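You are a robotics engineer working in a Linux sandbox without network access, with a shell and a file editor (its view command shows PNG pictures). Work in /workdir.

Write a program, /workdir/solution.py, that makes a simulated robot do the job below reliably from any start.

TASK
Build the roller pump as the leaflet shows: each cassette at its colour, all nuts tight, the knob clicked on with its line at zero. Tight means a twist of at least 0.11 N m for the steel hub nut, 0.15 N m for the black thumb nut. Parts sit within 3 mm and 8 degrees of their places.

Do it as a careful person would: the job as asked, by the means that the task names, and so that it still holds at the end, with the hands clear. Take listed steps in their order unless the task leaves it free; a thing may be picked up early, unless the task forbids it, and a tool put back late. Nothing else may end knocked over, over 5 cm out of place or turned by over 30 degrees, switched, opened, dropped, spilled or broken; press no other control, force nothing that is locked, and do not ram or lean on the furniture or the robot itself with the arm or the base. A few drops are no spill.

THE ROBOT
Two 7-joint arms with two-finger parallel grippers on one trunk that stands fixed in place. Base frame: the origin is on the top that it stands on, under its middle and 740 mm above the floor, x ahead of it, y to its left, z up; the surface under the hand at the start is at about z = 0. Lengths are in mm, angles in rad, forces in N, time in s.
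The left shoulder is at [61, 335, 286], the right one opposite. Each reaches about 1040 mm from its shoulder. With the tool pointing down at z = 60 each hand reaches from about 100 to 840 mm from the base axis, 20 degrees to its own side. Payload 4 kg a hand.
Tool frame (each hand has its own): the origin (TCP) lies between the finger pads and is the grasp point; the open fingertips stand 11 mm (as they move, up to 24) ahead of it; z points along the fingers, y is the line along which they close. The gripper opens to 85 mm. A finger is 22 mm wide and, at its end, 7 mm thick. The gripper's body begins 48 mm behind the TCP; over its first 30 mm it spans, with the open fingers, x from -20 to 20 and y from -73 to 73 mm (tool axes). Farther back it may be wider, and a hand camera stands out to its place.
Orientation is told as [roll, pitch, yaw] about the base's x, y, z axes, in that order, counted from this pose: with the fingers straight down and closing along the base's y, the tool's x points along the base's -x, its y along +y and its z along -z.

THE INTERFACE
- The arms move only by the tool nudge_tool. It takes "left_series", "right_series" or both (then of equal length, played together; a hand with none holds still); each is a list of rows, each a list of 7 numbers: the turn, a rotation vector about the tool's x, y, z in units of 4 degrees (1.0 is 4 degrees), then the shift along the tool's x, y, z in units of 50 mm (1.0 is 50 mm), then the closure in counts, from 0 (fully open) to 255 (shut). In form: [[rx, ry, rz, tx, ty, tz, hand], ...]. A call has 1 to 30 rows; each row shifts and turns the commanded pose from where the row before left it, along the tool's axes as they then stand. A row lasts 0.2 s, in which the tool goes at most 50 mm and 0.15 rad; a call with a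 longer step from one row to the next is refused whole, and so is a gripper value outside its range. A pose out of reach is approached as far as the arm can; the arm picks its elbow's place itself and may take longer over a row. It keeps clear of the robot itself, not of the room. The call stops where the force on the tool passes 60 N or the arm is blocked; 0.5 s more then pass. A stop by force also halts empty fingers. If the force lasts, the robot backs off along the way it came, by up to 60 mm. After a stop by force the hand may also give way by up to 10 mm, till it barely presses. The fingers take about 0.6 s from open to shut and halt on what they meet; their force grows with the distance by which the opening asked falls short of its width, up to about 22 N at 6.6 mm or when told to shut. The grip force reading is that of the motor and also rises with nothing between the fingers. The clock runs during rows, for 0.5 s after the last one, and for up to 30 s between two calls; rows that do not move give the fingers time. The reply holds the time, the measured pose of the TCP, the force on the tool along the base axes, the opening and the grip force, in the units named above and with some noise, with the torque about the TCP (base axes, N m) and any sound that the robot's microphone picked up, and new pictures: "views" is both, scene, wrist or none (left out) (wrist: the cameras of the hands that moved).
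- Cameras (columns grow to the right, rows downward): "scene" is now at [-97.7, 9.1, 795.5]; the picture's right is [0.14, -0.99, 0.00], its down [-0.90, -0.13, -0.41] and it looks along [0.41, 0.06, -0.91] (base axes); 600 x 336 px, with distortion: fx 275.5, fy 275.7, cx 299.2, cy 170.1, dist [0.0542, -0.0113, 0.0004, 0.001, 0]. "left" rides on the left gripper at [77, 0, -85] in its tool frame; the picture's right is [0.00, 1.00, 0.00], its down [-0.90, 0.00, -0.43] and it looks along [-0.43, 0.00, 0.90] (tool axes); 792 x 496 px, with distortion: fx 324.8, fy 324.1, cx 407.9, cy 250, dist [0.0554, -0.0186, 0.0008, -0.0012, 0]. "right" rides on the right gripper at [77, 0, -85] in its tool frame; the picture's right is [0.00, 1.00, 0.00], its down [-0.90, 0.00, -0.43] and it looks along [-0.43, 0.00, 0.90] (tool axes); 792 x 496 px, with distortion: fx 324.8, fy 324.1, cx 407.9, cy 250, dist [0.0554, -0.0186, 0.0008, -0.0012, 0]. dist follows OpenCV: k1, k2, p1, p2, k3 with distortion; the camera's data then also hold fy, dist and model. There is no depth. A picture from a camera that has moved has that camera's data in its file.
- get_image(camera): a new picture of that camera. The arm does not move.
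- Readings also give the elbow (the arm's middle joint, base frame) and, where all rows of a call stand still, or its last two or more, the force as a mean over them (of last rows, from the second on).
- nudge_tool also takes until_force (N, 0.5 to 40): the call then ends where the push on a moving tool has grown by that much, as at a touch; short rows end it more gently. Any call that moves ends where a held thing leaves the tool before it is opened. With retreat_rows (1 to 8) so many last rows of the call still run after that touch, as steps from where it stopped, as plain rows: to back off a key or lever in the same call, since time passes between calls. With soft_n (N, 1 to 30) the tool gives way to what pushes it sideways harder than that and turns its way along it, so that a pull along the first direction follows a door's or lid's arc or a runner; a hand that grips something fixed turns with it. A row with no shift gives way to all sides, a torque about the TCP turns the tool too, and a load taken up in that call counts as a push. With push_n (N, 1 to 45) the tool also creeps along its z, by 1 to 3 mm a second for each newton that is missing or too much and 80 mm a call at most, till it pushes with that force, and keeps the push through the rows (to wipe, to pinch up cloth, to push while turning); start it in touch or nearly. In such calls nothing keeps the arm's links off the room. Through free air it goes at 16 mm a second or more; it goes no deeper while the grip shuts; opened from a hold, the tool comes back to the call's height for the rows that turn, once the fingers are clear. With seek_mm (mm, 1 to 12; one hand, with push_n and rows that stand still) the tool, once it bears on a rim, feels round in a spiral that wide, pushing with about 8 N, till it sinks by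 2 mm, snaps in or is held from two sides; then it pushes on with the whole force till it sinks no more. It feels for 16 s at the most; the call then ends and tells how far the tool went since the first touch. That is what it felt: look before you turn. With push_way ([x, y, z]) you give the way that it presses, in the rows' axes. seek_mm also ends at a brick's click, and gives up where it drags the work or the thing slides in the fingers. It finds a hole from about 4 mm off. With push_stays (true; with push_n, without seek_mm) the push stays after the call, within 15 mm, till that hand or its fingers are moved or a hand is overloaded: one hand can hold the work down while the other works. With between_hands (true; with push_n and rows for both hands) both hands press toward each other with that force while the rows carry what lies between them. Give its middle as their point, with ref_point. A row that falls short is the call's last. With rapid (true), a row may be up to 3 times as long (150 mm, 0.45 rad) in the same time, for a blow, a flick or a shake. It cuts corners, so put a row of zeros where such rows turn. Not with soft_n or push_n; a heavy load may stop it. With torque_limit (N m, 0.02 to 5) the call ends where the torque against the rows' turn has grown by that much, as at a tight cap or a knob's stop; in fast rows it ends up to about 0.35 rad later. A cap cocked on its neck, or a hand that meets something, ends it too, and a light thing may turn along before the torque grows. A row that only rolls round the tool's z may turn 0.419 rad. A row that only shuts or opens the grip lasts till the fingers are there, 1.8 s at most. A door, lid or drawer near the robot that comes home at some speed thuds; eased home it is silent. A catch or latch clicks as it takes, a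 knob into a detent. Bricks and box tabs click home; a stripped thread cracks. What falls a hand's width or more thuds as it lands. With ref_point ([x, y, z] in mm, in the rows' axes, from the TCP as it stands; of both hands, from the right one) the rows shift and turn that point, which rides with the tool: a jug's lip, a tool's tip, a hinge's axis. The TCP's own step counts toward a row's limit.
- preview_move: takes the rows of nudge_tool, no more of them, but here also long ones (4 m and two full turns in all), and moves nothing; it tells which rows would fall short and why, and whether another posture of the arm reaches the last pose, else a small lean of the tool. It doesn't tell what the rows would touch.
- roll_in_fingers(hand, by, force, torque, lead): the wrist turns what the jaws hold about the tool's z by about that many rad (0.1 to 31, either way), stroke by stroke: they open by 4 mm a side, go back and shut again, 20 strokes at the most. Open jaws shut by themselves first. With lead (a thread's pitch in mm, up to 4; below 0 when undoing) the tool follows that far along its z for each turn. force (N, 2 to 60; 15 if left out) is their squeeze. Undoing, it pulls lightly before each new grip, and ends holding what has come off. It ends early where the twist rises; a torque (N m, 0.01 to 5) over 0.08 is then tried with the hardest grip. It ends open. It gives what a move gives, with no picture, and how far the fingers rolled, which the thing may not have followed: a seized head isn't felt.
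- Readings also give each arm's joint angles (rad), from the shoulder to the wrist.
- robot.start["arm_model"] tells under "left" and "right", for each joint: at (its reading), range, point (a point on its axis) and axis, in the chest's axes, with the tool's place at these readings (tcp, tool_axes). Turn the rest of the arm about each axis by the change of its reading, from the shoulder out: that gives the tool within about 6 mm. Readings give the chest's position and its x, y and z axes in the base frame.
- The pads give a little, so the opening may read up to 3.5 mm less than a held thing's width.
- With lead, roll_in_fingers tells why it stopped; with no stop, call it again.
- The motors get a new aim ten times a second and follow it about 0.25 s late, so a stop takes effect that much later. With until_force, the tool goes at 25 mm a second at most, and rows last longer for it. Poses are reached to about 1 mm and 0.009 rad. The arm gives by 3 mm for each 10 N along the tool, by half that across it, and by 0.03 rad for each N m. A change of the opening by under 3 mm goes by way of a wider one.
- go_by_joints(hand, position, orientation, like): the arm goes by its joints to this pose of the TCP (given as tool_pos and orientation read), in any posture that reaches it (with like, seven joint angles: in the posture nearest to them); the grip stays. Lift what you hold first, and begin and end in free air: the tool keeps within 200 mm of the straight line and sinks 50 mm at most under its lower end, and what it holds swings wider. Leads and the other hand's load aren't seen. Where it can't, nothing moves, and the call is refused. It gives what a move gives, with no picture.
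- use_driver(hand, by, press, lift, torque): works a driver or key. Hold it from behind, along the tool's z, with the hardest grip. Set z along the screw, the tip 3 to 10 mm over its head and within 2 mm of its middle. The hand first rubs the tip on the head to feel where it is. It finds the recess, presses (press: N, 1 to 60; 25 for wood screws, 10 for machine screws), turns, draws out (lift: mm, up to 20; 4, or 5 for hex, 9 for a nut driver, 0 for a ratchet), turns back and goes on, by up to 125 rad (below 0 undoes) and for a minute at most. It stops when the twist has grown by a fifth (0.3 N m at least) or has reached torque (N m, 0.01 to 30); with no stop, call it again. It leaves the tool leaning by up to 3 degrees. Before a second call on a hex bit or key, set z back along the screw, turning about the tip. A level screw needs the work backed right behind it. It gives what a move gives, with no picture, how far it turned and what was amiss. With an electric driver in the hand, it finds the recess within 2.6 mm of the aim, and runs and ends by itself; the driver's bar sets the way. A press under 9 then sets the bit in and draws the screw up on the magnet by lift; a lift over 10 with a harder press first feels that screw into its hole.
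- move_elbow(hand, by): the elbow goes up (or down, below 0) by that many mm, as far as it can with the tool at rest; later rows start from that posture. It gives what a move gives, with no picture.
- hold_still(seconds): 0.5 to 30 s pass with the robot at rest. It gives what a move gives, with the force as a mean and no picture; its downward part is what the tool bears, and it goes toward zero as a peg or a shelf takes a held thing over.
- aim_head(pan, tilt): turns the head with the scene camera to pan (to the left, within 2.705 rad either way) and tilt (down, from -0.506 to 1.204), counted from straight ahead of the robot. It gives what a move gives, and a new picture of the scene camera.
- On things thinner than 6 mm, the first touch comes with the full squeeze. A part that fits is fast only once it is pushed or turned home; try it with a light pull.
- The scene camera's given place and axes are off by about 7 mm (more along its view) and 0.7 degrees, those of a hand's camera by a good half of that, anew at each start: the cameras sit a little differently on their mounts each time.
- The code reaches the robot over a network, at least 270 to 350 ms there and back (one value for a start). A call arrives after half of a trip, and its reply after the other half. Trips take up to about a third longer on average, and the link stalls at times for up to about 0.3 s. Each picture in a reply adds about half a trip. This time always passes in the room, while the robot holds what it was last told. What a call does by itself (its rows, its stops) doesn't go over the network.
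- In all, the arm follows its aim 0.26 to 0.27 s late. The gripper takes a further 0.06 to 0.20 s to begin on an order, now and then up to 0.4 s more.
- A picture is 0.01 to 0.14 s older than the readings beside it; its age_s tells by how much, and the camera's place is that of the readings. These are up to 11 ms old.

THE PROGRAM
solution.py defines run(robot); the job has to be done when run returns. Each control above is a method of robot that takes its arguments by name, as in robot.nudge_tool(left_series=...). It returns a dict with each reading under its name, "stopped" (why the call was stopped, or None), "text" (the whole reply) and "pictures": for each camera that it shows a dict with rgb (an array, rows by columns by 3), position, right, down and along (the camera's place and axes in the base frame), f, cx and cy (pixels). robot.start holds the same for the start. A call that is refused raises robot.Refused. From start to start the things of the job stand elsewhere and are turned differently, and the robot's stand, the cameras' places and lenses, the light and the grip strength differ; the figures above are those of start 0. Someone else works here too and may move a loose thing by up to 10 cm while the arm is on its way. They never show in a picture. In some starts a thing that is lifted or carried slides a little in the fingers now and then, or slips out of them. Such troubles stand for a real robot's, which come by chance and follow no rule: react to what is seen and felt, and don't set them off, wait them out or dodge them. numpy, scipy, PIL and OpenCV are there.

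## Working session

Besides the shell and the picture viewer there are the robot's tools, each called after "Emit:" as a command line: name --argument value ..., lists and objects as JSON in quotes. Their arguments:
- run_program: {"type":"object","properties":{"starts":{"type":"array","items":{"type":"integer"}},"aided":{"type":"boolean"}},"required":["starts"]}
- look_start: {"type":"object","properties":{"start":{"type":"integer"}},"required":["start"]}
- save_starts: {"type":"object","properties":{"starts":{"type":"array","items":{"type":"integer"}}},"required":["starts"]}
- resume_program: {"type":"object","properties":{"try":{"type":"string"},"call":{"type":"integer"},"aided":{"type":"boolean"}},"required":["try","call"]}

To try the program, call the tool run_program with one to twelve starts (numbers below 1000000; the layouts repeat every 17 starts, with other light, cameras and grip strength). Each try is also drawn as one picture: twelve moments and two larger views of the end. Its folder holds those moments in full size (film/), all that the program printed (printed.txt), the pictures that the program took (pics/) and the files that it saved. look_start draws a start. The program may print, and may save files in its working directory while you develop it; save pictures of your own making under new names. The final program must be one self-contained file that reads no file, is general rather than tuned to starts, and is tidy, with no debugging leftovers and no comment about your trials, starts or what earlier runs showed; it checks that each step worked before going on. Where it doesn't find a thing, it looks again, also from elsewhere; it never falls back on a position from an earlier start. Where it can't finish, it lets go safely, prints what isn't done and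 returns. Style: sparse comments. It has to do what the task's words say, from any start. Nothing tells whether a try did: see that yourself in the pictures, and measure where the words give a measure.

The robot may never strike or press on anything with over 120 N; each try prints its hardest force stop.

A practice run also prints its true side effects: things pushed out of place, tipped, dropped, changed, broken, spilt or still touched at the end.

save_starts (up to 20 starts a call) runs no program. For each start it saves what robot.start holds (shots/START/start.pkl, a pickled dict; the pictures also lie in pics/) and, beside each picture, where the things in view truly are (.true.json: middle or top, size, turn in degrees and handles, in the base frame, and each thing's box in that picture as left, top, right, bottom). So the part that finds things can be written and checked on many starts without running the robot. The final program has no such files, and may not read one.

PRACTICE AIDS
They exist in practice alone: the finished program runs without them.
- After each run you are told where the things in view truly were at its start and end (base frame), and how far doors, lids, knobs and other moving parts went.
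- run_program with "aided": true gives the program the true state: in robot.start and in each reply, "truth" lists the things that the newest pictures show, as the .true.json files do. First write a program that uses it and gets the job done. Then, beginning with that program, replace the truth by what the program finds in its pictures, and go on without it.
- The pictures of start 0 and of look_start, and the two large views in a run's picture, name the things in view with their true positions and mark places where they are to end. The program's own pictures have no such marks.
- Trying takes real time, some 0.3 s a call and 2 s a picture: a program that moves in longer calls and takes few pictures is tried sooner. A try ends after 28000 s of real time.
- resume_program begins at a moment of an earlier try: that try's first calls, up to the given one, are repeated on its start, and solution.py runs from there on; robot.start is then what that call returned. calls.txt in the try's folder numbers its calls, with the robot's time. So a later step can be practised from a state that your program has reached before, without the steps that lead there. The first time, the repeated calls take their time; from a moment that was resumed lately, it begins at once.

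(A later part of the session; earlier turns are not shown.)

```bash
cd /workdir/dev; cat p5_*.py
```

```text
# ---------------------------------------------------------------- planning

HOVER = 105.0
SPREAD = 13.0
RELEASE = 6.0
LEANS = np.radians([0, 12, -12, 24, -24, 36, -36, 48, -48])


class Grasp:
    """A way for a hand to take a part; tool is given in the part's frame."""

    def __init__(self, worth, arm, part, width, tool, landing=None):
        self.worth, self.arm, self.part, self.width, self.tool, self.landing = worth, arm, part, width, tool, landing

    @property
    def goal(self):
        return self.part.pose * self.tool


def best_first(grasps):
    return sorted(grasps, key=lambda grasp: -grasp.worth)


def up_to(bound, values):
    """The values as far as the first that reaches the bound."""
    taken = []
    for value in values:
        taken.append(value)
        if value >= bound:
            break
    return taken


class Bench:
    """What is where, and which poses and ways are free."""

    def __init__(self, arms):
        self.arms = arms
        self.steps = leaflet_steps()
        self.seats = sum(self.steps, [])
        self.loose, self.failed = [], []
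        self.table = self.drive = self.leaflet = self.rest = None
        self.walls = NOTHING
        self.rotor_turn = 0.0

    def other(self, arm):
        return self.arms[arm.side > 0]

    def place_of(self, seat):
        turned = self.rotor_turn if seat.kind in (ROTOR, ROLLER, PLATE) else 0.0
        return self.drive * Pose.level(0, 0, 0, turned) * seat.pose

    def open_seats(self, kind):
        return [seat for seat in self.seats if seat.kind is kind and not seat.filled]

    def mounted(self):
        return [Part(seat.kind, self.place_of(seat)) for seat in self.seats if seat.filled]

    # What is where

    def missing(self):
        """The kinds of which a part is neither on the drive nor known to lie somewhere."""
        return [kind for kind in KINDS if len(self.open_seats(kind)) > sum(p.kind.upright is kind for p in self.loose)]

    def vacant(self, spot):
        points = np.vstack([*(part.points for part in self.loose), *(self.place_of(seat).pos for seat in self.seats)])
        return np.linalg.norm(points[:, :2] - spot[:2], axis=1).min() > 6

    def add(self, part):
        """Takes note of a part; if all of its kind were accounted for, the nearest is the one that has moved."""
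        if part.kind.upright not in self.missing():
            self.loose.remove(min((p for p in self.loose if p.kind.upright is part.kind.upright),
                                  key=lambda p: norm(p.pose.pos - part.pose.pos)))
        self.loose.append(part)
        if part.kind is GUARD and abs(part.pose.pos[2] - GUARD.rest) < 0.1:
            if not self.rest or norm(part.pose.pos - self.rest.pos) > 35:
                self.rest = part.pose.raised(-GUARD.rest)

    def beside(self, part):
        """The loose parts that lie close to this one."""
        near = cKDTree(part.points[:, :2])
        return [other for other in self.loose if other is not part and near.query(other.points[:, :2])[0].min() < 40]

    def chart(self, views):
        return Chart(views, self.screens(), self.table)

    def take_stock(self, views):
        """Adds the upright parts that the views show."""
        chart = self.chart(views)
        for kind in self.missing():
            for pose in search(chart, kind, 14):
                if self.vacant(pose.pos):
                    self.add(Part(kind, pose))
                if kind not in self.missing():
                    break

    def ledges(self):
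        """Spots all over the deck and over the broad faces of what is mounted."""
        bodies = [(part.pose, part.kind.body) for part in self.mounted() if part.kind.radius > 20]
        for pose, body in [(self.drive, DRIVE_BODY), *bodies]:
            levels, counts = np.unique(-body[:, 2], return_counts=True)
            for x, y in 26 * np.unique(np.round(0.9 * body[:, :2] / 26), axis=0):
                yield pose.out([x, y, -levels[counts.argmax()]])

    def suspects(self, views, on_drive=False):
        """Missing parts that the views may show, as (match, part), the likeliest first."""
        chart, found = self.chart(views), []
        for kind in self.missing():
            for spot in self.ledges() if on_drive else islice(filter(self.vacant, chart.spots(kind)), 5):
                near = chart.best_views(kind, spot)
                if near:
                    part, edges, colour = identify(near, kind, spot, chart.screens, 13 if on_drive else 0.5 * kind.face_radius + 5)
                    if self.vacant(part.pose.pos):
                        found.append((edges * min(1, 0.5 + 5 * colour), part))
        return sorted(found, key=lambda suspect: -suspect[0])

    def obstacles(self, arm, without=None):
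        """Points on everything that this arm must keep off, but for one part."""
        points = [TRUNK_BODY, self.walls, arm.column, self.other(arm).column, self.other(arm).parked_links]
        fixed = [(self.drive, DRIVE_BODY), (self.rest, REST_BODY),
                 (self.leaflet, LEAFLET_BODY) if self.leaflet else (Pose([0, 0, 0]), UNSEEN_BODY)]
        points += [pose.out(body) for pose, body in fixed if pose]
        return np.vstack(points + [part.points for part in self.loose + self.mounted() if part is not without])

    def screens(self):
        """Boxes round the big things that can hide a part."""
        boxes = [(Pose([0, 0, 22]), [50, 50, 24]), (Pose([-10, 0, 105]), [92, 26, 20]),
                 (Pose([-35, 0, 370]), [40, 24, 330])]
        boxes += [(Pose.level(*arm.shoulder[:2], 170, yaw), [47, 28, 175])
                  for arm in self.arms for yaw in (0, TAU / 6, TAU / 3)]
        if self.drive:
            boxes.append((self.drive * Pose([-17, 0, -30]), [76, 81, 31]))
        if self.leaflet:
            boxes += [(self.leaflet * Pose([80, 0, 131], turn([0, np.pi / 6, 0])), [6, 213, 158]),
                      (self.leaflet * Pose([98, 0, 10]), [100, 213, 14])]
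        return boxes

    def mounted_screens(self):
        boxes = [(part.pose, part.kind.body[np.abs(part.kind.body[:, 1]) <= 28])
                 for part in self.mounted() if part.kind is not GUARD]
        return [(pose * Pose((body.min(0) + body.max(0)) / 2), np.ptp(body, axis=0) / 2) for pose, body in boxes]

    # Where a hand can go

    def blind(self, arm, part, tool):
        """The share of the part's top that the camera cannot see from this pose."""
        eye = (tool * arm.camera.mount).pos
        return hidden(eye, part.pose.out(part.kind.top), self.screens()).mean()

    def viewpoints(self, part, first):
        """Poses for a near look at a part, each from another side, as (arm, pose)."""
        found = []
        for arm in self.arms:
            points = self.obstacles(arm)
            for yaw, lean, back in product(AROUND[::2], (0, 0.35, -0.35, 0.7), (95, 190)):
                tool = Pose(part.pose.pos, attitude(yaw) @ turn([0, lean, 0])).backed(back + part.kind.height)
                roll = abs(arm.twist(tool) - np.pi)
                if arm.spare_reach(tool) > 10 and roll < 2.4 and clearance(tool, 85, points) > 25:
                    cost = (30 * self.blind(arm, part, tool) + 6 * abs(lean) + back / 25 + 0.7 * roll
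                            + 4 * (arm is not first) + 5 * (arm.bends(tool)[0] < 0.03))
                    found.append((cost, arm, tool))
        sides = []
        for _, arm, tool in sorted(found, key=lambda option: option[0]):
            side = (tool * arm.camera.mount).pos - part.pose.pos
            if all(side @ other < 0.87 * norm(side) for other in sides):
                sides.append(side / norm(side))
                yield arm, tool

    def room(self, arm, tool, width, spread, points):
        """How well the hand fits at a pose and on its way there; below 0 it does not."""
        roll, hover = abs(arm.twist(tool) - np.pi), tool.backed(HOVER)
        margins = [min(map(arm.spare_reach, (tool, hover, hover.lifted(195)))) / 2, (np.pi - 0.5 - roll) * 25]
        points = points[np.linalg.norm(points[:, :2] - tool.pos[:2], axis=1) < 420]
        for back, opening in ((0, width + spread), (0, width), (45, width + spread), (HOVER, width + spread)):
            if min(margins) < 0:
                break
            margins.append(clearance(tool.backed(back), opening, points) - 2)
        return min(*margins, 15) - 0.2 * roll * (min(margins) > 1)

    def feasible(self, part, ways):
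        """Those of the ways (worth, width, tool, landing) that a hand has room for, as grasps."""
        grasps = []
        for arm in self.arms:
            points = self.obstacles(arm, part)
            for worth, width, tool, landing in ways:
                goal = part.pose * tool
                room = self.room(arm, goal, width, SPREAD, points)
                failures = sum(norm(goal.pos - bad.pos) < 8 and norm(goal.axes - bad.axes) < 0.45 for bad in self.failed)
                if room >= 0 and failures < 2:
                    blind = sum(self.blind(arm, part, goal.backed(back)) for back in (20, HOVER))
                    worth += min(room, 10) + 0.1 * room - 4 * blind - 8 * failures - norm(goal.pos - arm.shoulder) / 150
                    grasps.append(Grasp(worth, arm, part, width, tool, landing))
        return best_first(grasps)

    def seating(self, arm, seat, width, tool):
        """The room at a seat, and the part's pose there that gives the most."""
        points, place = self.obstacles(arm), self.place_of(seat)
        turns = np.arange(0, TAU - 0.01, seat.kind.period or TAU / 24)
        if not seat.kind.period:
            turns = turns - yaw_and_lean(tool.axes)[0]
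        rooms = [self.room(arm, place * Pose.level(0, 0, 0, t) * tool, width, RELEASE, points) for t in turns]
        return max(rooms), place * Pose.level(0, 0, 0, turns[np.argmax(rooms)])

    def mountings(self, part):
        """Grasps with which an upright part can also be put on its seat."""
        kind, seat = part.kind, self.open_seats(part.kind)[0]
        ways = [(-3 * rank, grip.width, grip.tool(turned), None)
                for rank, grip in enumerate(kind.grips[:2 if kind is GUARD else 1]) for turned in grip.turns]
        grasps, rooms = [], {}
        for grasp in self.feasible(part, ways):
            key = grasp.arm, round(yaw_and_lean(grasp.tool.axes)[0] % kind.period, 2) if kind.period else 0
            if key not in rooms:
                rooms[key] = self.seating(grasp.arm, seat, grasp.width, grasp.tool)[0]
            if rooms[key] >= 0:
                grasp.worth += min(rooms[key], 6)
                grasps.append(grasp)
        return best_first(grasps)

    def rightings(self, part):
        """Grasps with which a part that has tipped over, or a sheet that lies aslant, can be set down better."""
        lie, roll = part.kind, np.arcsin(part.pose.axes[2, 1])
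        if lie not in KINDS:
            return self.feasible(part, [(worth, lie.width, Pose.level(0, 0, 0, yaw) * tool, lie.landing(by, -about_z(yaw)[:, 1]))
                                        for yaw in lie.yaws[::2] for worth, tool, by in lie.righting_grasps])
        if abs(roll) < 0.05:
            return []
        low_edge = Pose([0, -np.sign(roll) * lie.waist[0] / 2, 0])
        steeper = low_edge * Pose([0, 0, 0], turn([-0.7 * roll, 0, 0])) * low_edge.inverse()
        return self.feasible(part, [(-abs(grip.x) / 20, grip.width, steeper * grip.tool(turned).raised(1.5), lie.landing(roll, (1, 0, 0)))
                                    for grip in lie.grips[1:] for turned in grip.turns])

    def movings(self, part):
        """Any grasps, also with a leaning hand, with which a part can be taken elsewhere."""
        return self.feasible(part, [(-6 * abs(lean) - 3 * bool(rank), grip.width, grip.tool(turned + yaw, lean), None)
                                    for rank, grip in enumerate(part.kind.grips)
                                    for yaw, turned, lean in product(part.kind.yaws[:12:2], grip.turns, LEANS)])

    def free_places(self, grasp):
        """Poses in which a part held so can be set down, the nearest first."""
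        part, landing = grasp.part, grasp.landing or Pose([0, 0, 0])
        tips = (landing * grasp.tool).out([[x, 0, tip_reach(grasp.width)] for x in (-11, 11)])
        landing = landing.raised(max(0.0, 1.3 - tips[:, 2].min()))
        points = self.obstacles(grasp.arm, part)
        low = points[points[:, 2] < 200, :2]
        spots = level_grid(self.table.mean(0), np.ptp(self.table, axis=0) / 2 - 200, 25)[..., :2].reshape(-1, 2)
        for spot in sorted(spots, key=lambda s: norm(s - part.pose.pos[:2])):
            if (275 < min(norm(spot - arm.shoulder[:2]) for arm in self.arms) < 600
                    and np.linalg.norm(low - spot, axis=1).min() > part.kind.radius + 45):
                for turned in np.radians([0, 30, -30, 60, -60, 90, -90, 135, -135, 180]):
                    pose = Pose.level(*spot, 0, part.pose.yaw + turned) * landing
                    if self.room(grasp.arm, pose * grasp.tool, grasp.width, SPREAD, points) > 7:
                        yield pose

    def handy_places(self, grasp):
        """Free places from which the part could be mounted or turned over, the nearest first."""
        part, pose = grasp.part, grasp.part.pose
        for place in islice(self.free_places(grasp), 0, 90, 3):
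            part.pose = Pose.level(*place.pos[:2], 0, place.yaw)
            onward = self.mountings(part) if part.kind in KINDS else self.rightings(part)
            part.pose = pose
            if onward and norm(place.pos - pose.pos) + 100 * norm(place.axes - pose.axes) > 20:
                yield place

    def route(self, arm, goal, without=None):
        """The stops of the easiest way to goal, and its risk: under 1 it is good, over 2 it is not free."""
        points, start = self.obstacles(arm, without), arm.pose
        room, load = cKDTree(points), arm.load.kind.radius if arm.load else 0.0
        if clearance(goal, 0, points) < 1:
            return [goal], np.inf
        need = min(22, *(clearance(pose, arm.width, points, load) - 3 for pose in (start, goal)))
        ways = [[goal]] + [[start.lifted(z), goal.lifted(z), goal] for z in (195, 260, 350)]
        for z, azimuth, radius in product((195, 350), range(-100, 101, 25), (270, 350, 430)):
            via = arm.at(azimuth, radius, z, np.degrees(arm.twist(start) + arm.twist(goal)) / 2)
            ways.append([start.lifted(z), via, goal.lifted(z), goal])
        given, best, weighed = arm.linkage.strain(arm.joints, room), ([goal], np.inf), 0
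        for way in sorted(ways, key=lambda w: sum(norm(a.pos - b.pos) for a, b in zip([start] + w, w))):
            way = [b for a, b in zip([start] + way, way) if norm(a.pos - b.pos) > 1 or b is goal]
            poses, bound = arm.track(way, step=30), min(best[1], 2)
            hand = up_to(bound, (max(0, 2 * (need - clearance(pose, arm.width, points, load)) / max(1, need - 4),
                                     -(arm.spare_reach(pose) + 6) / 9) for pose in poses))
            if hand[-1] >= bound:
                continue
            strains = (arm.linkage.strain(joints, room) for joints, _ in arm.linkage.foresee(arm.joints, poses))
            links = up_to(bound, (strain * (strain > given + 0.1) for strain in strains))
            weighed += 1
            if links[-1] < bound:
                best = way, max(hand + links)
            if best[1] < min(1, max(hand[-1], links[-1]) + 0.03) and best[0] is way or best[1] < 2 and weighed > 7:
                break
        return best

    def can_carry(self, grasp, place):
        """Whether the arm has good ways to a part, from there to a place, and home again."""
        goal, room = place * grasp.tool, cKDTree(self.obstacles(grasp.arm, grasp.part))
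        legs = [(None, grasp.goal.backed(HOVER), grasp.goal, grasp.goal.raised(12).backed(HOVER - 12)),
                (grasp.part, goal.raised(90), goal, goal.backed(45).raised(60)), (None, grasp.arm.parking)]
        for roughly in (True, False):
            arm = copy(grasp.arm)
            arm.width = grasp.width + SPREAD
            for load, first, *onward in legs[bool(arm.load):]:
                arm.load = load
                way, risk = ([first], 0) if roughly else self.route(arm, first, load)
                arm.suppose(way)
                if risk >= 1 or any(arm.linkage.strain(joints, room) >= 1 for joints in arm.suppose(onward)):
                    return False
        return True
```

```bash
cd /workdir/dev; cat p6_*.py
```

```text
# ---------------------------------------------------------------- the job

# Places to look from, for the left and the right hand: azimuth, radius and twist.
LOOKOUTS = ([(-10, 420, 30), (-55, 320, 180), (0, 320, 180)],
            [(-10, 400, 30), (-45, 320, 180), (10, 320, 180), (55, 320, 180)])
MORE_LOOKOUTS = ([(-40, 330, 100), (-40, 330, 260), (-72, 320, 130), (20, 320, 200)],
                 [(40, 330, 260), (40, 330, 100), (72, 320, 230), (-30, 330, 260), (-80, 320, 180)])
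TRIES = 8


class Job:
    def __init__(self, robot):
        self.robot = robot
        self.arms = [Arm(robot, 'left'), Arm(robot, 'right')]
        self.bench = Bench(self.arms)
        self.last_arm = self.arms[0]
        self.begun, self.inspected = None, []
        self.search_due = self.drive_lost = False

    def build(self):
        self.persist(self.survey)
        checkpoint(self, 'surveyed')  #D
        for step in self.bench.steps:
            while not all(seat.filled for seat in step):
                self.persist(self.mount, step)
                checkpoint(self, 'seat %d' % (sum(s.filled for s in self.bench.seats) - 1))  #D

    def persist(self, action, *arguments):
        for _ in range(TRIES):
            try:
                return action(*arguments)
            except (Trouble, self.robot.Refused) as trouble:
                print(f'Trying again: {trouble}')
                report(self)  #D
                self.search_due = True
                self.get_clear(self.last_arm)
        raise Stuck('too many tries')

    def get_clear(self, arm):
        """Lifts a hand clear of the work, with its load if it still has it."""
        arm.play(arm.still(2))
        if arm.width < 5:
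            arm.load = None
        if not arm.load:
            arm.jaws(arm.width + RELEASE)
        if arm.pose.pos[2] < 190:
            points = self.bench.obstacles(arm)
            ways = [arm.pose.raised] if arm.load else [arm.pose.raised, arm.pose.backed]
            out = max(ways, key=lambda way: min(clearance(way(by), arm.width, points) for by in (20, 40, 60)))(60)
            arm.play(arm.rows(arm.track([out, out.lifted(150)], 20)))

    def withdraw(self):
        """Sets down what a hand still holds, and takes both hands out of the way."""
        for arm in self.last_arm, self.bench.other(self.last_arm):
            for action in (self.set_down, self.lower_and_open, self.park):
                try:
                    if arm.load or action == self.park:
                        action(arm)
                except (Trouble, self.robot.Refused) as trouble:
                    print(f'While letting go: {trouble}')
                    self.get_clear(arm)

    def lower_and_open(self, arm):
        arm.feel(arm.pose.raised(-arm.pose.pos[2]), 4, step=10)
        self.release(arm)
        self.get_clear(arm)

    # Moving and looking

    def travel(self, arm, goal):
        self.last_arm = arm
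        way, risk = self.bench.route(arm, goal)
        if risk > 0.5: dbg('risk', risk, arm.joints)  #D
        if risk >= 2:
            raise Trouble(f'no free way for the {arm.name} hand')
        arm.move(*way, step=35 if arm.load else 45)

    def park(self, arm):
        if norm(arm.pose.pos - arm.parking.pos) > 15:
            if not arm.load:
                arm.aim_jaws(85)
            self.travel(arm, arm.parking)

    def go(self, arm, goal):
        self.park(self.bench.other(arm))
        self.travel(arm, goal)

    def lookouts(self, table):
        return [(arm, arm.at(azimuth, radius, 315, twist))
                for arm, rows in zip(self.arms, table) for azimuth, radius, twist in rows]

    def look_from(self, places):
        for arm, pose in places:
            try:
                arm.aim_jaws(85)
                self.go(arm, pose)
            except Trouble as trouble:
                print(f'No look from there: {trouble}')
                self.get_clear(self.last_arm)
                continue
            yield arm.look()

    def look_at(self, part, count):
        return list(islice(self.look_from(islice(self.bench.viewpoints(part, self.last_arm), count + 2)), count))

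    def survey(self):
        bench = self.bench
        for arm in self.arms:
            if arm.pose.pos[2] < 315:
                arm.move(arm.pose.lifted(325))
        views = list(self.look_from(self.lookouts(LOOKOUTS)))
        more = self.look_from(self.lookouts(MORE_LOOKOUTS))
        while True:
            bench.leaflet, bench.drive = None, find_drive(views)
            bench.table = find_table(views, bench.screens())
            bench.leaflet = bench.drive and find_leaflet(bench.chart(views))
            if bench.leaflet:
                break
            views.append(next(more, None))
            if not views[-1]:
                raise Trouble('the drive or the leaflet is not in sight')
        bench.walls = walls(bench.table)
        for arm in self.arms[::-1]:
            views += self.calibrate(arm, [view for view in views if view.camera is arm.camera])
        rough, bench.leaflet = bench.leaflet, None
        bench.leaflet = find_leaflet(bench.chart(views)) or rough
        bench.take_stock(views)
        while bench.missing() and (view := next(more, None)):
            dbg('still missing', [kind.name for kind in bench.missing()])  #D
            views.append(view)
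            bench.take_stock(views)

    def calibrate(self, arm, far_views):
        """Finds the camera's error on its mount from the drive's marks, seen from three sides."""
        bench, views = self.bench, []
        middle = Pose(bench.drive.out([-2, 0, 0]), attitude(0))
        for twist in np.radians([250, 160, 70]):
            axes = attitude(arm.azimuth(middle) - twist)
            self.go(arm, Pose(middle.pos - axes @ [-40, 0, 92], axes))
            views.append(arm.look())

        def pose_in(x, view):
            return (view.tool * camera_mount(x[:6])).inverse() * bench.drive * Pose.level(x[6], x[7], 0, x[8])

        x, spread = np.zeros(9), [6] * 3 + [0.02] * 3 + [5, 5, 0.03]
        for some, reaches in ((views, [24, 16, 14, 8, 4, 2, 2]), (views + far_views, [5, 3, 2, 2])):
            x, share = fit_outline(some, lambda eye: MARK_OUTLINE, pose_in, x, spread, reaches)
            dbg('calibrated', arm.name, x, share)  #D
            if share < 0.5:
                raise Trouble(f'the {arm.name} camera does not show the drive where it was')
        arm.camera.mount = camera_mount(x[:6])
        bench.drive = bench.drive * Pose.level(x[6], x[7], 0, x[8])
        return views

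    def find_drive_again(self):
        for view in self.look_from(self.lookouts(LOOKOUTS) + self.lookouts(MORE_LOOKOUTS)):
            rough = find_drive([view])
            if rough:
                pose, share = fit_level([view], lambda eye: MARK_OUTLINE, rough)
                if share > 0.45:
                    self.bench.drive, self.drive_lost = pose, False
                    return
        raise Trouble('the drive is not in sight')

    def inspect(self, guess):
        """Looks from two sides at a place where a part may lie, and takes note of how it does."""
        bench, kind = self.bench, guess.kind.upright
        views, screens = self.look_at(guess, 2), bench.screens()
        if not views:
            return
        floor = guess.points[:, 2].min()
        spot = np.array([*guess.pose.pos[:2], floor * (floor > DECK / 2)])
        self.inspected.append(spot)
        rivals = [k for k in LOOK_ALIKES if bench.open_seats(k)] if kind in LOOK_ALIKES else [kind]
        fits = [identify(views, rival, spot, screens, 5 + kind.face_radius / 2) for rival in rivals]
        part, edges, colour = max(fits, key=lambda fit: fit[1] * fit[2] ** 0.25 * (1.2 if fit[0].kind.upright is kind else 1))
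        there = edges > 0.3
        if part.kind in KINDS:
            part.pose, sharp, colour = locate(views, part.kind, part.pose, screens, 2)
            there = sharp > 0.85 * part.kind.sure and colour > 0.1
            dbg('  upright', sharp, colour)  #D
        dbg('inspected', kind.name, part.kind.name, part.kind.upright.lies.index(part.kind), part.pose.pos, np.degrees(part.pose.yaw), edges, colour, there)  #D
        if there and bench.vacant(part.pose.pos):
            bench.add(part)

    def suspects(self):
        """Where missing parts seem to lie, seen from round the hand, from over the drive and from all round."""
        bench, arm, views = self.bench, self.last_arm, []
        below = Pose([*arm.pose.pos[:2], 250], attitude(0))
        near = [Pose(below.pos, attitude(arm.azimuth(below) - twist)) * Pose([20, 0, 0]) for twist in np.radians([180, 270, 90])]
        near = [(arm, pose) for pose in near if arm.spare_reach(pose) > 0 and clearance(pose, 85, bench.obstacles(arm)) > 20]
        wide = sorted(self.lookouts(LOOKOUTS), key=lambda place: place[0] is not arm)
        rounds = [near, wide, self.lookouts(MORE_LOOKOUTS)]
        rounds.insert(1 if norm((below.pos - bench.drive.pos)[:2]) < 160 else 2, None)
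        for places in rounds:
            if places is None:
                over = self.look_at(Part(ROTOR, bench.drive.raised(POST_TOP)), 2)
                yield from (part for match, part in bench.suspects(over, on_drive=True)[:3] if match > 0.25)
                continue
            for view in self.look_from(places):
                views.append(view)
                yield from (part for match, part in bench.suspects(views)[:2] if match > 0.3)
        yield from (part for _, part in bench.suspects(views)[:4])

    def find_missing(self, patience):
        """Inspects the likely places, but none that has had that many looks already."""
        self.search_due, earlier = False, len(self.inspected)
        for part in self.suspects():
            looks = [norm((part.pose.pos - spot)[:2]) < 8 for spot in self.inspected]
            if part.kind.upright in self.bench.missing() and sum(looks) < patience and not any(looks[earlier:]):
                dbg('suspect', part.kind.name, part.pose.pos)  #D
                self.inspect(part)
                if not self.bench.missing():
                    break

    # Taking and setting down

    def sight(self, arm, part, close):
        """Corrects the pose of a loose part by a new picture."""
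        view, screens, kind = arm.look(), self.bench.screens(), part.kind
        if self.bench.blind(arm, part, view.tool) > 0.5:
            return
        if close:
            pose, share = fit_level([view], kind.outline, part.pose, screens)
            there = share > (0.5 if kind in KINDS else 0.3)
            dbg('close', pose.pos - part.pose.pos, np.degrees(pose.yaw - part.pose.yaw), share)  #D
        else:
            pose, edges, colour = locate([view], kind, part.pose, screens, 6)
            there = edges > 0.85 * kind.sure and (colour > 0.05 or kind not in KINDS)
            dbg('sight', pose.pos - part.pose.pos, np.degrees(pose.yaw - part.pose.yaw), edges, colour)  #D
        if not there:
            self.bench.loose.remove(part)
            raise Trouble(f'the {kind.name} is not where it was')
        change, part.pose = part.pose.inverse() * pose, pose
        if norm(change.pos) > 5 or abs(change.yaw) > 0.2:
            raise Trouble(f'the {kind.name} does not lie as it seemed to')

    def pick(self, grasp):
        arm, part, name = grasp.arm, grasp.part, grasp.part.kind.name
        dbg('pick', name, part.kind.upright.lies.index(part.kind), part.pose.pos, arm.name, grasp.worth, grasp.width, np.degrees(yaw_and_lean(grasp.goal.axes)[1]), np.degrees(arm.twist(grasp.goal)))  #D
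        arm.aim_jaws(grasp.width + SPREAD)
        self.go(arm, grasp.goal.backed(HOVER))
        self.sight(arm, part, close=False)
        nearest = grasp.tool.into(part.kind.body)[:, 2].min()
        arm.move(grasp.goal.backed(tip_reach(grasp.width) - nearest + 9))
        self.sight(arm, part, close=True)
        if arm.feel(grasp.goal, 6, step=5):
            self.bench.failed.append(grasp.goal)
            raise Trouble(f'the fingers met something at the {name}')
        arm.settle(grasp.goal, 0.8, 2)
        arm.jaws(0)
        self.bench.loose.remove(part)
        view = arm.look()
        dbg('shut', arm.width, arm.pose.into(grasp.goal.pos), arm.force)  #D
        if abs(arm.width - grasp.width) > 3.5:
            arm.jaws(grasp.width + SPREAD)
            self.bench.failed.append(grasp.goal)
            raise Trouble(f'the {name} was not gripped')
        arm.load = Load(part, view)
        lifted = arm.pose.raised(12 if arm.pose.axes[2, 2] < -0.6 else 50)
        arm.move(lifted, lifted.backed(HOVER - 12), step=25)

    def set_down(self, arm, place=None):
        """Puts the load at a place, or at the nearest free one, and takes note of how it lies then."""
        load = arm.load
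        if not place:
            held = Grasp(0, arm, Part(load.kind, arm.pose * load.pose), load.width, load.pose.inverse())
            places = chain(self.bench.handy_places(held), islice(self.bench.free_places(held), 0, 60, 3))
            place = next((place for place in places if self.bench.can_carry(held, place)), None)
            if not place:
                raise Trouble(f'no free place for the {load.kind.name}')
        self.go(arm, (place * load.pose.inverse()).raised(90))
        arm.move((place * load.pose.inverse()).raised(25))
        sure = load.kind in KINDS and load.follow(arm.look()) != 'unclear'
        goal = place * load.pose.inverse()
        arm.move(goal.raised(10))
        arm.feel(goal.raised(-6), 3, step=2)
        dbg('set down', place.pos, arm.pose.pos - goal.pos, arm.force)  #D
        part = Part(load.kind, Pose.level(*(arm.pose * load.pose).out(load.kind.middle)[:2], 0, place.yaw))
        part.pose = part.pose * Pose(-load.kind.middle * [1, 1, 0])
        sure = sure and abs(arm.pose.pos[2] - goal.pos[2]) < 3
        arm.jaws(load.width + SPREAD)
        arm.load = None
        arm.move(arm.pose.backed(45), arm.pose.backed(45).raised(60), step=25)
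        if sure:
            self.bench.add(part)
        else:
            self.search_due = True
            self.inspect(part)

    def bring_out(self, part):
        """Turns a tipped part over, or takes an awkward one to where it is handier; tells whether it could."""
        bench = self.bench
        for grasp in chain(bench.rightings(part)[:16], islice(bench.movings(part), 20)):
            places = islice(bench.free_places(grasp), 0, 45, 3) if grasp.landing else islice(bench.handy_places(grasp), 3)
            for place in places:
                if bench.can_carry(grasp, place):
                    self.pick(grasp)
                    self.set_down(grasp.arm, place)
                    return True
        return False

    def parts_for(self, kinds):
        bench = self.bench
        for patience in (2, 4, 0):
            parts = [part for part in bench.loose if part.kind.upright in kinds]
            if parts and not (self.search_due and bench.missing()):
                return parts
            if patience:
                self.find_missing(patience)
        raise Stuck(f'no {kinds[0].name} is to be found')

    def fetch(self, step):
        """Takes a part for one of a step's open seats; gives the hand and the seat."""
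        bench, kinds = self.bench, [seat.kind for seat in step if not seat.filled]
        for _ in range(TRIES):
            parts = self.parts_for(kinds)
            for grasp in best_first(grasp for part in parts if part.kind in kinds for grasp in bench.mountings(part)[:3]):
                seat = bench.open_seats(grasp.part.kind)[0]
                if bench.can_carry(grasp, bench.seating(grasp.arm, seat, grasp.width, grasp.tool)[1]):
                    self.pick(grasp)
                    return grasp.arm, seat
            if not any(map(self.bring_out, parts + bench.beside(parts[0]))):
                break
        raise Trouble(f'no hand can take the {kinds[0].name}')

    # Fitting

    def find_seats(self, view):
        """Corrects the poses of the drive and its rotor by a picture."""
        bench = self.bench
        pose, share = fit_level([view], lambda eye: MARK_OUTLINE, bench.drive, bench.mounted_screens(), 1.5)
        dbg('drive', (bench.drive.inverse() * pose).pos, np.degrees(pose.yaw), share)  #D
        if share < 0.3:
            self.drive_lost = True
            raise Trouble('the drive is not where it was')
        bench.drive = pose
        rotor, rollers, plate = bench.steps[:3]
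        if rotor[0].filled and not plate[0].filled:
            place = bench.place_of(rotor[0])
            turned, share = fit_outline([view], lambda eye: filled_rotor_outline(eye, [s.filled for s in rollers]),
                                        lambda x, v: v.eye.inverse() * place * Pose.level(x[0], x[1], 0, x[2]),
                                        np.zeros(3), [0.7, 0.7, 0.05], (4, 3, 2, 1.5))
            dbg('rotor', turned[:2], np.degrees(bench.rotor_turn + turned[2]), share)  #D
            if share > 0.4:
                bench.rotor_turn += turned[2]

    def seat_pose(self, arm, seat, width, tool):
        """The pose that a part held so is to have on its seat."""
        room, place = self.bench.seating(arm, seat, width, tool)
        if room < -1.5:
            raise Trouble(f'the {seat.kind.name} cannot be fitted as it is held')
        return place

    def line_up(self, arm, seat, place):
        """Brings the load to rest just over its post; gives the tool's pose with the load seated."""
        for _ in range(4):
            goal = place * arm.load.pose.inverse()
            arm.move(goal.raised(seat.entry + 12))
            arm.move(goal.raised(seat.entry + 3))
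            arm.settle(goal.raised(seat.entry + 3))
            if arm.load.follow(arm.look()) == 'steady':
                return goal
            arm.move(arm.pose.raised(10))
        raise Trouble(f'the {seat.kind.name} does not sit steadily in the fingers')

    def push_home(self, arm, goal):
        """Lowers the load over its post; tells whether it came down on its seat."""
        if not arm.feel(goal.raised(3), 6, step=3):
            arm.feel(goal.raised(-4), 4, step=1)
        dbg('felt', arm.pose.pos - goal.pos, arm.force)  #D
        for options in ({}, {'seek_mm': 3}):
            if arm.pose.pos[2] - goal.pos[2] < 1.5:
                break
            arm.play(arm.still(2 if options else 8), push_n=9, **options)
            dbg('pushed', options, arm.pose.pos - goal.pos, arm.force)  #D
        miss = arm.pose.pos - goal.pos
        return -3.5 < miss[2] < 1.5 and norm(miss[:2]) < 3

    def start_thread(self, arm, seat, goal):
        """Sets a nut on its post and gives it a quarter turn under a light push."""
        if not arm.feel(goal.raised(seat.entry - 5), 4, step=1.5):
            return False
        dbg('felt', arm.pose.pos - goal.pos, arm.force)  #D
        post, start, arm.load = self.bench.place_of(seat), arm.pose, None
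        arm.play(arm.rows([post * Pose.level(0, 0, 0, -0.14 * k) * post.inverse() * start for k in range(1, 13)]), push_n=4)
        dbg('started', arm.pose.pos - goal.pos, arm.force)  #D
        return True

    def release(self, arm):
        arm.jaws(arm.width + RELEASE + 2 * (arm.width > 18))
        arm.load = None

    def put_on(self, arm, seat):
        load, arm.heard = arm.load, ''
        above = max(seat.entry, POST_TOP - seat.pose.pos[2]) + 28
        self.go(arm, (self.seat_pose(arm, seat, load.width, load.pose.inverse()) * load.pose.inverse()).raised(above))
        self.begun = arm, seat
        for _ in range(3):
            view = arm.look()
            if load.follow(view) == 'unclear':
                raise Trouble(f'the {seat.kind.name} does not show well in the fingers')
            self.find_seats(view)
            goal = self.line_up(arm, seat, self.seat_pose(arm, seat, load.width, load.pose.inverse()))
            if self.start_thread(arm, seat, goal) if seat.torque else self.push_home(arm, goal):
                self.release(arm)
                return
            arm.move(arm.pose.lifted(goal.pos[2] + above), step=15)
        raise Trouble(f'the {seat.kind.name} does not go on')

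    def tighten(self, arm, seat, rise):
        """Turns a nut that stands this high over its seat until the twist rises."""
        post = self.bench.place_of(seat).raised(rise)
        arm.settle(Pose(post.pos, about_z(yaw_and_lean(arm.pose.axes)[0])) * seat.kind.grips[0].tool(0), 0.6, 3)
        for _ in range(ROLLS):
            arm.note(self.robot.roll_in_fingers(hand=arm.name, by=TURNS, force=15, torque=seat.torque, lead=1.0))
            arm.aim_jaws(arm.width)
            dbg('rolled', arm.pose.pos - post.pos, arm.force, arm.width)  #D
            if QUICK: return  #D
            if 'torque asked for' in (arm.reply['stopped'] or ''):
                return
            if arm.reply['stopped']:
                break
        raise Trouble(f'the {seat.kind.name} does not get tight')

    def click_on(self, arm, seat):
        """Presses on the knob with shut fingers unless it has been heard to catch."""
        top = self.bench.place_of(seat).pos + (KNOB.height + tip_reach(0)) * UP
        for force in (8, 14, 20, None):
            if arm.heard.rfind('snap') > arm.heard.rfind('pop'):
                return
            if not force:
                raise Trouble('the knob does not click')
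            arm.jaws(0)
            arm.move(Pose(top + 10 * UP, attitude(yaw_and_lean(arm.pose.axes)[0])))
            arm.feel(arm.pose.raised(-20), force, step=1)
            dbg('pressed', arm.pose.pos - top, arm.force, arm.heard)  #D
            arm.move(arm.pose.raised(80))

    def on_post(self, views, seat, strictness):
        """The pose in which the views show a part on a seat's post, or None; its height shows only in several."""
        place = self.bench.place_of(seat)
        rises, within = ((0, 3.5, 7), 2.5) if len(views) > 1 else ((0,), 1.5)
        found = [locate(views, seat.kind, place.raised(rise), [], 1.5) for rise in rises]
        dbg('on post', *[((place.inverse() * p).pos, round(np.degrees((place.inverse() * p).yaw), 1), round(e, 2)) for p, e, _ in found])  #D
        pose, edges, _ = max(found, key=lambda fit: fit[1] - 0.04 * norm((fit[0].pos - place.pos) * [1, 1, 0.1]))
        return pose if edges > strictness * seat.kind.sure and norm((pose.pos - place.pos)[:2]) < within else None

    def sits_well(self, seat, pose):
        miss = pose and self.bench.place_of(seat).inverse() * pose
        return pose and miss.pos[2] < 3 and abs(wrap(miss.yaw, seat.kind.period or TAU)) < 0.12

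    def take_up_again(self, step):
        """After a mishap at a seat: the hand and the seat if the missing part is on a post, and how high."""
        bench, (arm, begun) = self.bench, self.begun
        if begun.kind in bench.missing():
            views = self.look_at(Part(begun.kind, bench.place_of(begun)), 2)
            for seat in bench.open_seats(begun.kind):
                pose = views and self.on_post(views, seat, 0.85)
                if pose and (seat.torque or self.sits_well(seat, pose)):
                    return arm, seat, pose.pos[2] - bench.place_of(seat).pos[2]
                if pose:
                    bench.add(Part(seat.kind, pose))
                    break
        self.begun = None
        return None

    def mount(self, step):
        """Fills one of a step's open seats."""
        bench = self.bench
        for arm in self.arms:
            if arm.load:
                self.set_down(arm)
        if self.drive_lost:
            self.find_drive_again()
        again = self.begun and self.take_up_again(step)
        if again:
            arm, seat, rise = again
            grip = seat.kind.grips[0]
            goal = self.seat_pose(arm, seat, grip.width, grip.tool(grip.turns[0])).raised(rise) * grip.tool(grip.turns[0])
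            arm.aim_jaws(grip.width + SPREAD)
            self.go(arm, goal.raised(90))
            if seat.torque and arm.feel(goal, 6, step=10):
                raise Trouble(f'the fingers met something at the {seat.kind.name}')
        else:
            arm, seat = self.fetch(step)
            self.put_on(arm, seat)
            rise = seat.entry - 0.5
        if seat.torque:
            self.tighten(arm, seat, rise)
        if seat.torque or not again:
            arm.move(arm.pose.raised(90))
        if seat.kind is KNOB:
            self.click_on(arm, seat)
        views = [arm.look()]
        if QUICK and seat.torque: self.on_post(views, seat, 0.6); seat.filled, self.begun = True, None; return  #D
        if not self.sits_well(seat, self.on_post(views, seat, 0.6)):
            views += self.look_at(Part(seat.kind, bench.place_of(seat)), 2)
            if not self.sits_well(seat, self.on_post(views, seat, 0.6)):
                raise Trouble(f'the {seat.kind.name} does not sit well')
        seat.filled, self.begun = True, None
```

```bash
cd /workdir/dev; cat dev_truth.py dev_tail.py x7.py x6.py x3.py; cat ed.py
```

```text
KIND_OF = {'pump rotor': ROTOR, 'pump roller': ROLLER, 'rotor plate': PLATE, 'blue hose cassette': BLUE,
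           'orange hose cassette': ORANGE, 'pump guard': GUARD, 'steel hub nut': HUB_NUT,
           'black thumb nut': THUMB_NUT, 'speed knob': KNOB}


def truth_pose(t):
    n = t['name']
    P = Pose.level(*t['centre'][:2], t['foot_top_z'][0], np.radians(t['yaw']))
    if 'cassette' in n: return P * Pose([17, 0, 0])
    if n == 'speed knob': return P * Pose.level(0, 0, 0, np.pi / 2)
    if n == 'leaflet': return P * Pose.level(0, 0, 0, np.pi / 2) * Pose([-98, 0, 0])
    if n == 'pump drive': return P * Pose.level(0, 0, 0, np.pi / 2) * Pose([17.02, 0.05, DECK])
    return P


def fill_from_truth(bench, things):
    bench.loose = []
    for t in things:
        n = t['name']
        if n in KIND_OF: bench.loose.append(Part(KIND_OF[n], truth_pose(t)))
        elif n == 'leaflet': bench.leaflet = truth_pose(t)
        elif n == 'pump drive': bench.drive = truth_pose(t)
        elif n == 'guard rest': bench.rest = truth_pose(t)


import pickle, time, traceback
np.set_printoptions(precision=2, suppress=True, linewidth=200)
LOG, STATE = [], dict(calls=0, t=0.0, tag='')
BY_NAME = {k.name: k for k in KINDS}
QUICK, ROLLS, TURNS = False, 4, 12.5


import builtins
DBG = open('dbg.txt', 'w')
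def print(*a, **k):
    k.pop('flush', None)
    builtins.print(*a, file=DBG, flush=True, **k)
def say(*a):
    builtins.print(*a); print(*a)


def dbg(*a):
    STATE['tag'] = str(a[0])
    print('[%d %.0f]' % (STATE['calls'], STATE['t']), *(('%.2f' % x) if isinstance(x, (float, np.floating)) else x for x in a), flush=True)


class Recorder:
    def __init__(self, robot):
        self._r, self.start, self.Refused = robot, robot.start, robot.Refused

    def __getattr__(self, name):
        def call(**kw):
            STATE['calls'] += 1
            r = getattr(self._r, name)(**kw)
            STATE['t'] = r.get('t', STATE['t'])
            odd = [l for l in r['text'].split('\n') if l and not l.startswith(('t:', 'left_', 'right_', 'chest', 'head', 'left joints', 'right joints', 'every row')) and 'picture' not in l[:30]]
            if odd: print('   <%d %s>' % (STATE['calls'], name), ' | '.join(odd)[:600], flush=True)
            keep = {k: v for k, v in r.items() if k != 'text'}
            if r.get('pictures'):
                keep['pictures'] = {h: {**p, 'rgb': cv2.imencode('.jpg', p['rgb'], [1, 97, cv2.IMWRITE_JPEG_SAMPLING_FACTOR, cv2.IMWRITE_JPEG_SAMPLING_FACTOR_444])[1]} for h, p in r['pictures'].items()}
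            LOG.append((STATE['calls'], name, kw, keep))
            return r
        return call


def pk(p): return None if p is None else (p.pos, p.axes)
def up(p): return None if p is None else Pose(*p)


def snapshot(job):
    b = job.bench
    return dict(calls=STATE['calls'], cams=[(pk(a.camera.mount), a.camera.biases, a.closure) for a in job.arms], drive=pk(b.drive),
                leaflet=pk(b.leaflet), rest=pk(b.rest), turn=b.rotor_turn, filled=[s.filled for s in b.seats],
                loose=[(p.kind.name, pk(p.pose)) for p in b.loose], lies=[p.kind.upright.lies.index(p.kind) for p in b.loose])


def restore(job, s):
    b = job.bench
    STATE['calls'] = s['calls']
    for a, (e, bi, c) in zip(job.arms, s['cams']):
        a.camera.mount, a.camera.biases, a.closure = up(e) if len(e) == 2 else camera_mount(e), bi, c
        a.camera.bias = turn(np.mean(bi, 0))
    b.drive, b.leaflet, b.rest, b.rotor_turn = up(s['drive']), up(s['leaflet']), up(s['rest']), s['turn']
    for seat, f in zip(b.seats, s['filled']): seat.filled = f
    b.loose = [Part(BY_NAME[n].lies[i], up(p)) for (n, p), i in zip(s['loose'], s.get('lies', [0] * 20))]


SNAPS = []


def checkpoint(job, name):
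    SNAPS.append((name, snapshot(job)))
    dbg('CHECKPOINT', name)


def report(job):
    arm = job.last_arm
    dbg('  at', arm.name, arm.pose.pos, np.degrees(yaw_and_lean(arm.pose.axes)[1]), arm.width, arm.force)


def run(robot):
    robot = Recorder(robot)
    try:
        experiment(robot)
    except Exception:
        say(traceback.format_exc()[-400:])
        print(traceback.format_exc())
    print('cpu', time.process_time())
    pickle.dump((LOG, SNAPS), open('log.pkl', 'wb'))


def resume(robot, run, name):
    import glob
    snaps = dict(pickle.load(open(glob.glob('/workdir/runs/%s*/log.pkl' % run)[0], 'rb'))[1])
    job = Job.__new__(Job)
    if 'arm_model' not in robot.start:
        robot.start = {**robot.start, 'arm_model': pickle.load(open('/workdir/shots/0/start.pkl', 'rb'))['arm_model']}
    job.__init__(robot)
    restore(job, snaps[name])
    return job



def experiment(robot):
    job = Job(robot)
    try:
        job.build()
    except (Stuck, robot.Refused) as stuck:
        say('Stuck:', stuck)
    job.withdraw()
    say('open:', [s.kind.name for s in job.bench.seats if not s.filled])


def true_state(arm, kind, near):
    c = [x for x in arm.reply.get('truth') or [] if KIND_OF.get(x['name']) is kind]
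    c.sort(key=lambda x: norm(np.subtract(x['centre'][:2], near[:2])))
    return c and (c[0]['centre'], c[0]['tilt'])


def experiment(robot):
    job = Job(robot)
    job.persist(job.survey)
    bench = job.bench
    rng = np.random.default_rng(int(robot.start['right_tool_pos'][0] * 10))
    checkpoint(job, 'surveyed')
    order = [ROLLER, HUB_NUT, KNOB, PLATE, THUMB_NUT, ROTOR, BLUE, GUARD]
    k0 = int(rng.integers(8))
    result = []
    inspect = job.inspect

    def told(guess):
        inspect(guess)
        dbg('   truth', true_state(job.last_arm, guess.kind.upright, guess.pose.pos))
    job.inspect = told

    def mend():
        for _ in range(8):
            if bench.missing():
                job.find_missing(3)
                if bench.missing(): raise Stuck('not found')
            odd = [p for p in bench.loose if p.kind not in KINDS or (p.kind is GUARD and not bench.mountings(p))]
            if not odd: return
            if not any(map(job.bring_out, odd + bench.beside(odd[0]))): raise Trouble('no hand can')
        raise Stuck('rounds')

    def step():
        for arm in job.arms:
            if arm.load: job.set_down(arm)
        mend()

    for kind in (order * 3)[k0:]:
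        if STATE['t'] > 560: break
        ways = best_first(g for p in bench.loose if p.kind is kind for g in bench.mountings(p)[:1])
        if not ways: continue
        grasp, t0 = ways[0], STATE['t']
        arm = grasp.arm
        try:
            job.pick(grasp)
            if kind is not GUARD:
                held = Grasp(0, arm, Part(kind, arm.pose * arm.load.pose), arm.load.width, arm.load.pose.inverse())
                spot = next(bench.free_places(held)).pos
                high = rng.uniform(70, 130)
                for yaw in rng.permutation(AROUND):
                    goal = Pose(spot + high * UP, attitude(yaw) @ turn([0, 1.35, 0]))
                    if (clearance(goal, 85, bench.obstacles(arm)) > 15 and arm.spare_reach(goal) > 20
                            and abs(arm.twist(goal) - np.pi) < 2.2 and bench.route(arm, goal)[1] < 1):
                        job.go(arm, goal)
                        break
            else:
                arm.move(Pose(arm.pose.out([rng.uniform(-40, 40), rng.uniform(-35, 35), 0]), arm.pose.axes))
            arm.jaws(arm.width + 14)
            arm.load = None
            job.get_clear(arm)
            dbg('DROPPED', kind.name, arm.pose.pos)
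        except Trouble as e:
            dbg('trouble in setup', e)
            job.get_clear(arm)
        n0, t1 = STATE['calls'], STATE['t']
        try:
            job.persist(step)
            result.append('%s %.0fs' % (kind.name, STATE['t'] - t1))
            checkpoint(job, 'mended %d' % len(result))
        except Stuck as e:
            result.append('%s STUCK %s' % (kind.name, e))
            break
    say(result)
    job.withdraw()


def experiment(robot):
    global QUICK, ROLLS, TURNS
    QUICK, ROLLS, TURNS = True, 1, 4.0
    job = Job(robot)
    try:
        job.build()
    except Stuck as stuck:
        say('Stuck:', stuck)
    job.withdraw()
    say('open:', [s.kind.name for s in job.bench.seats if not s.filled])
def sub(f,a,b,n=1):
    s=open(f).read(); assert s.count(a)>=1,(f,a); assert n!=1 or s.count(a)==1,(f,a,s.count(a)); open(f,'w').write(s.replace(a,b))
def cut(f,a,b,new):
    s=open(f).read(); assert s.count(a)==1,(f,a,s.count(a)); i=s.index(a); j=s.index(b,i+1) if b else len(s); open(f,'w').write(s[:i]+new+s[j:])
```

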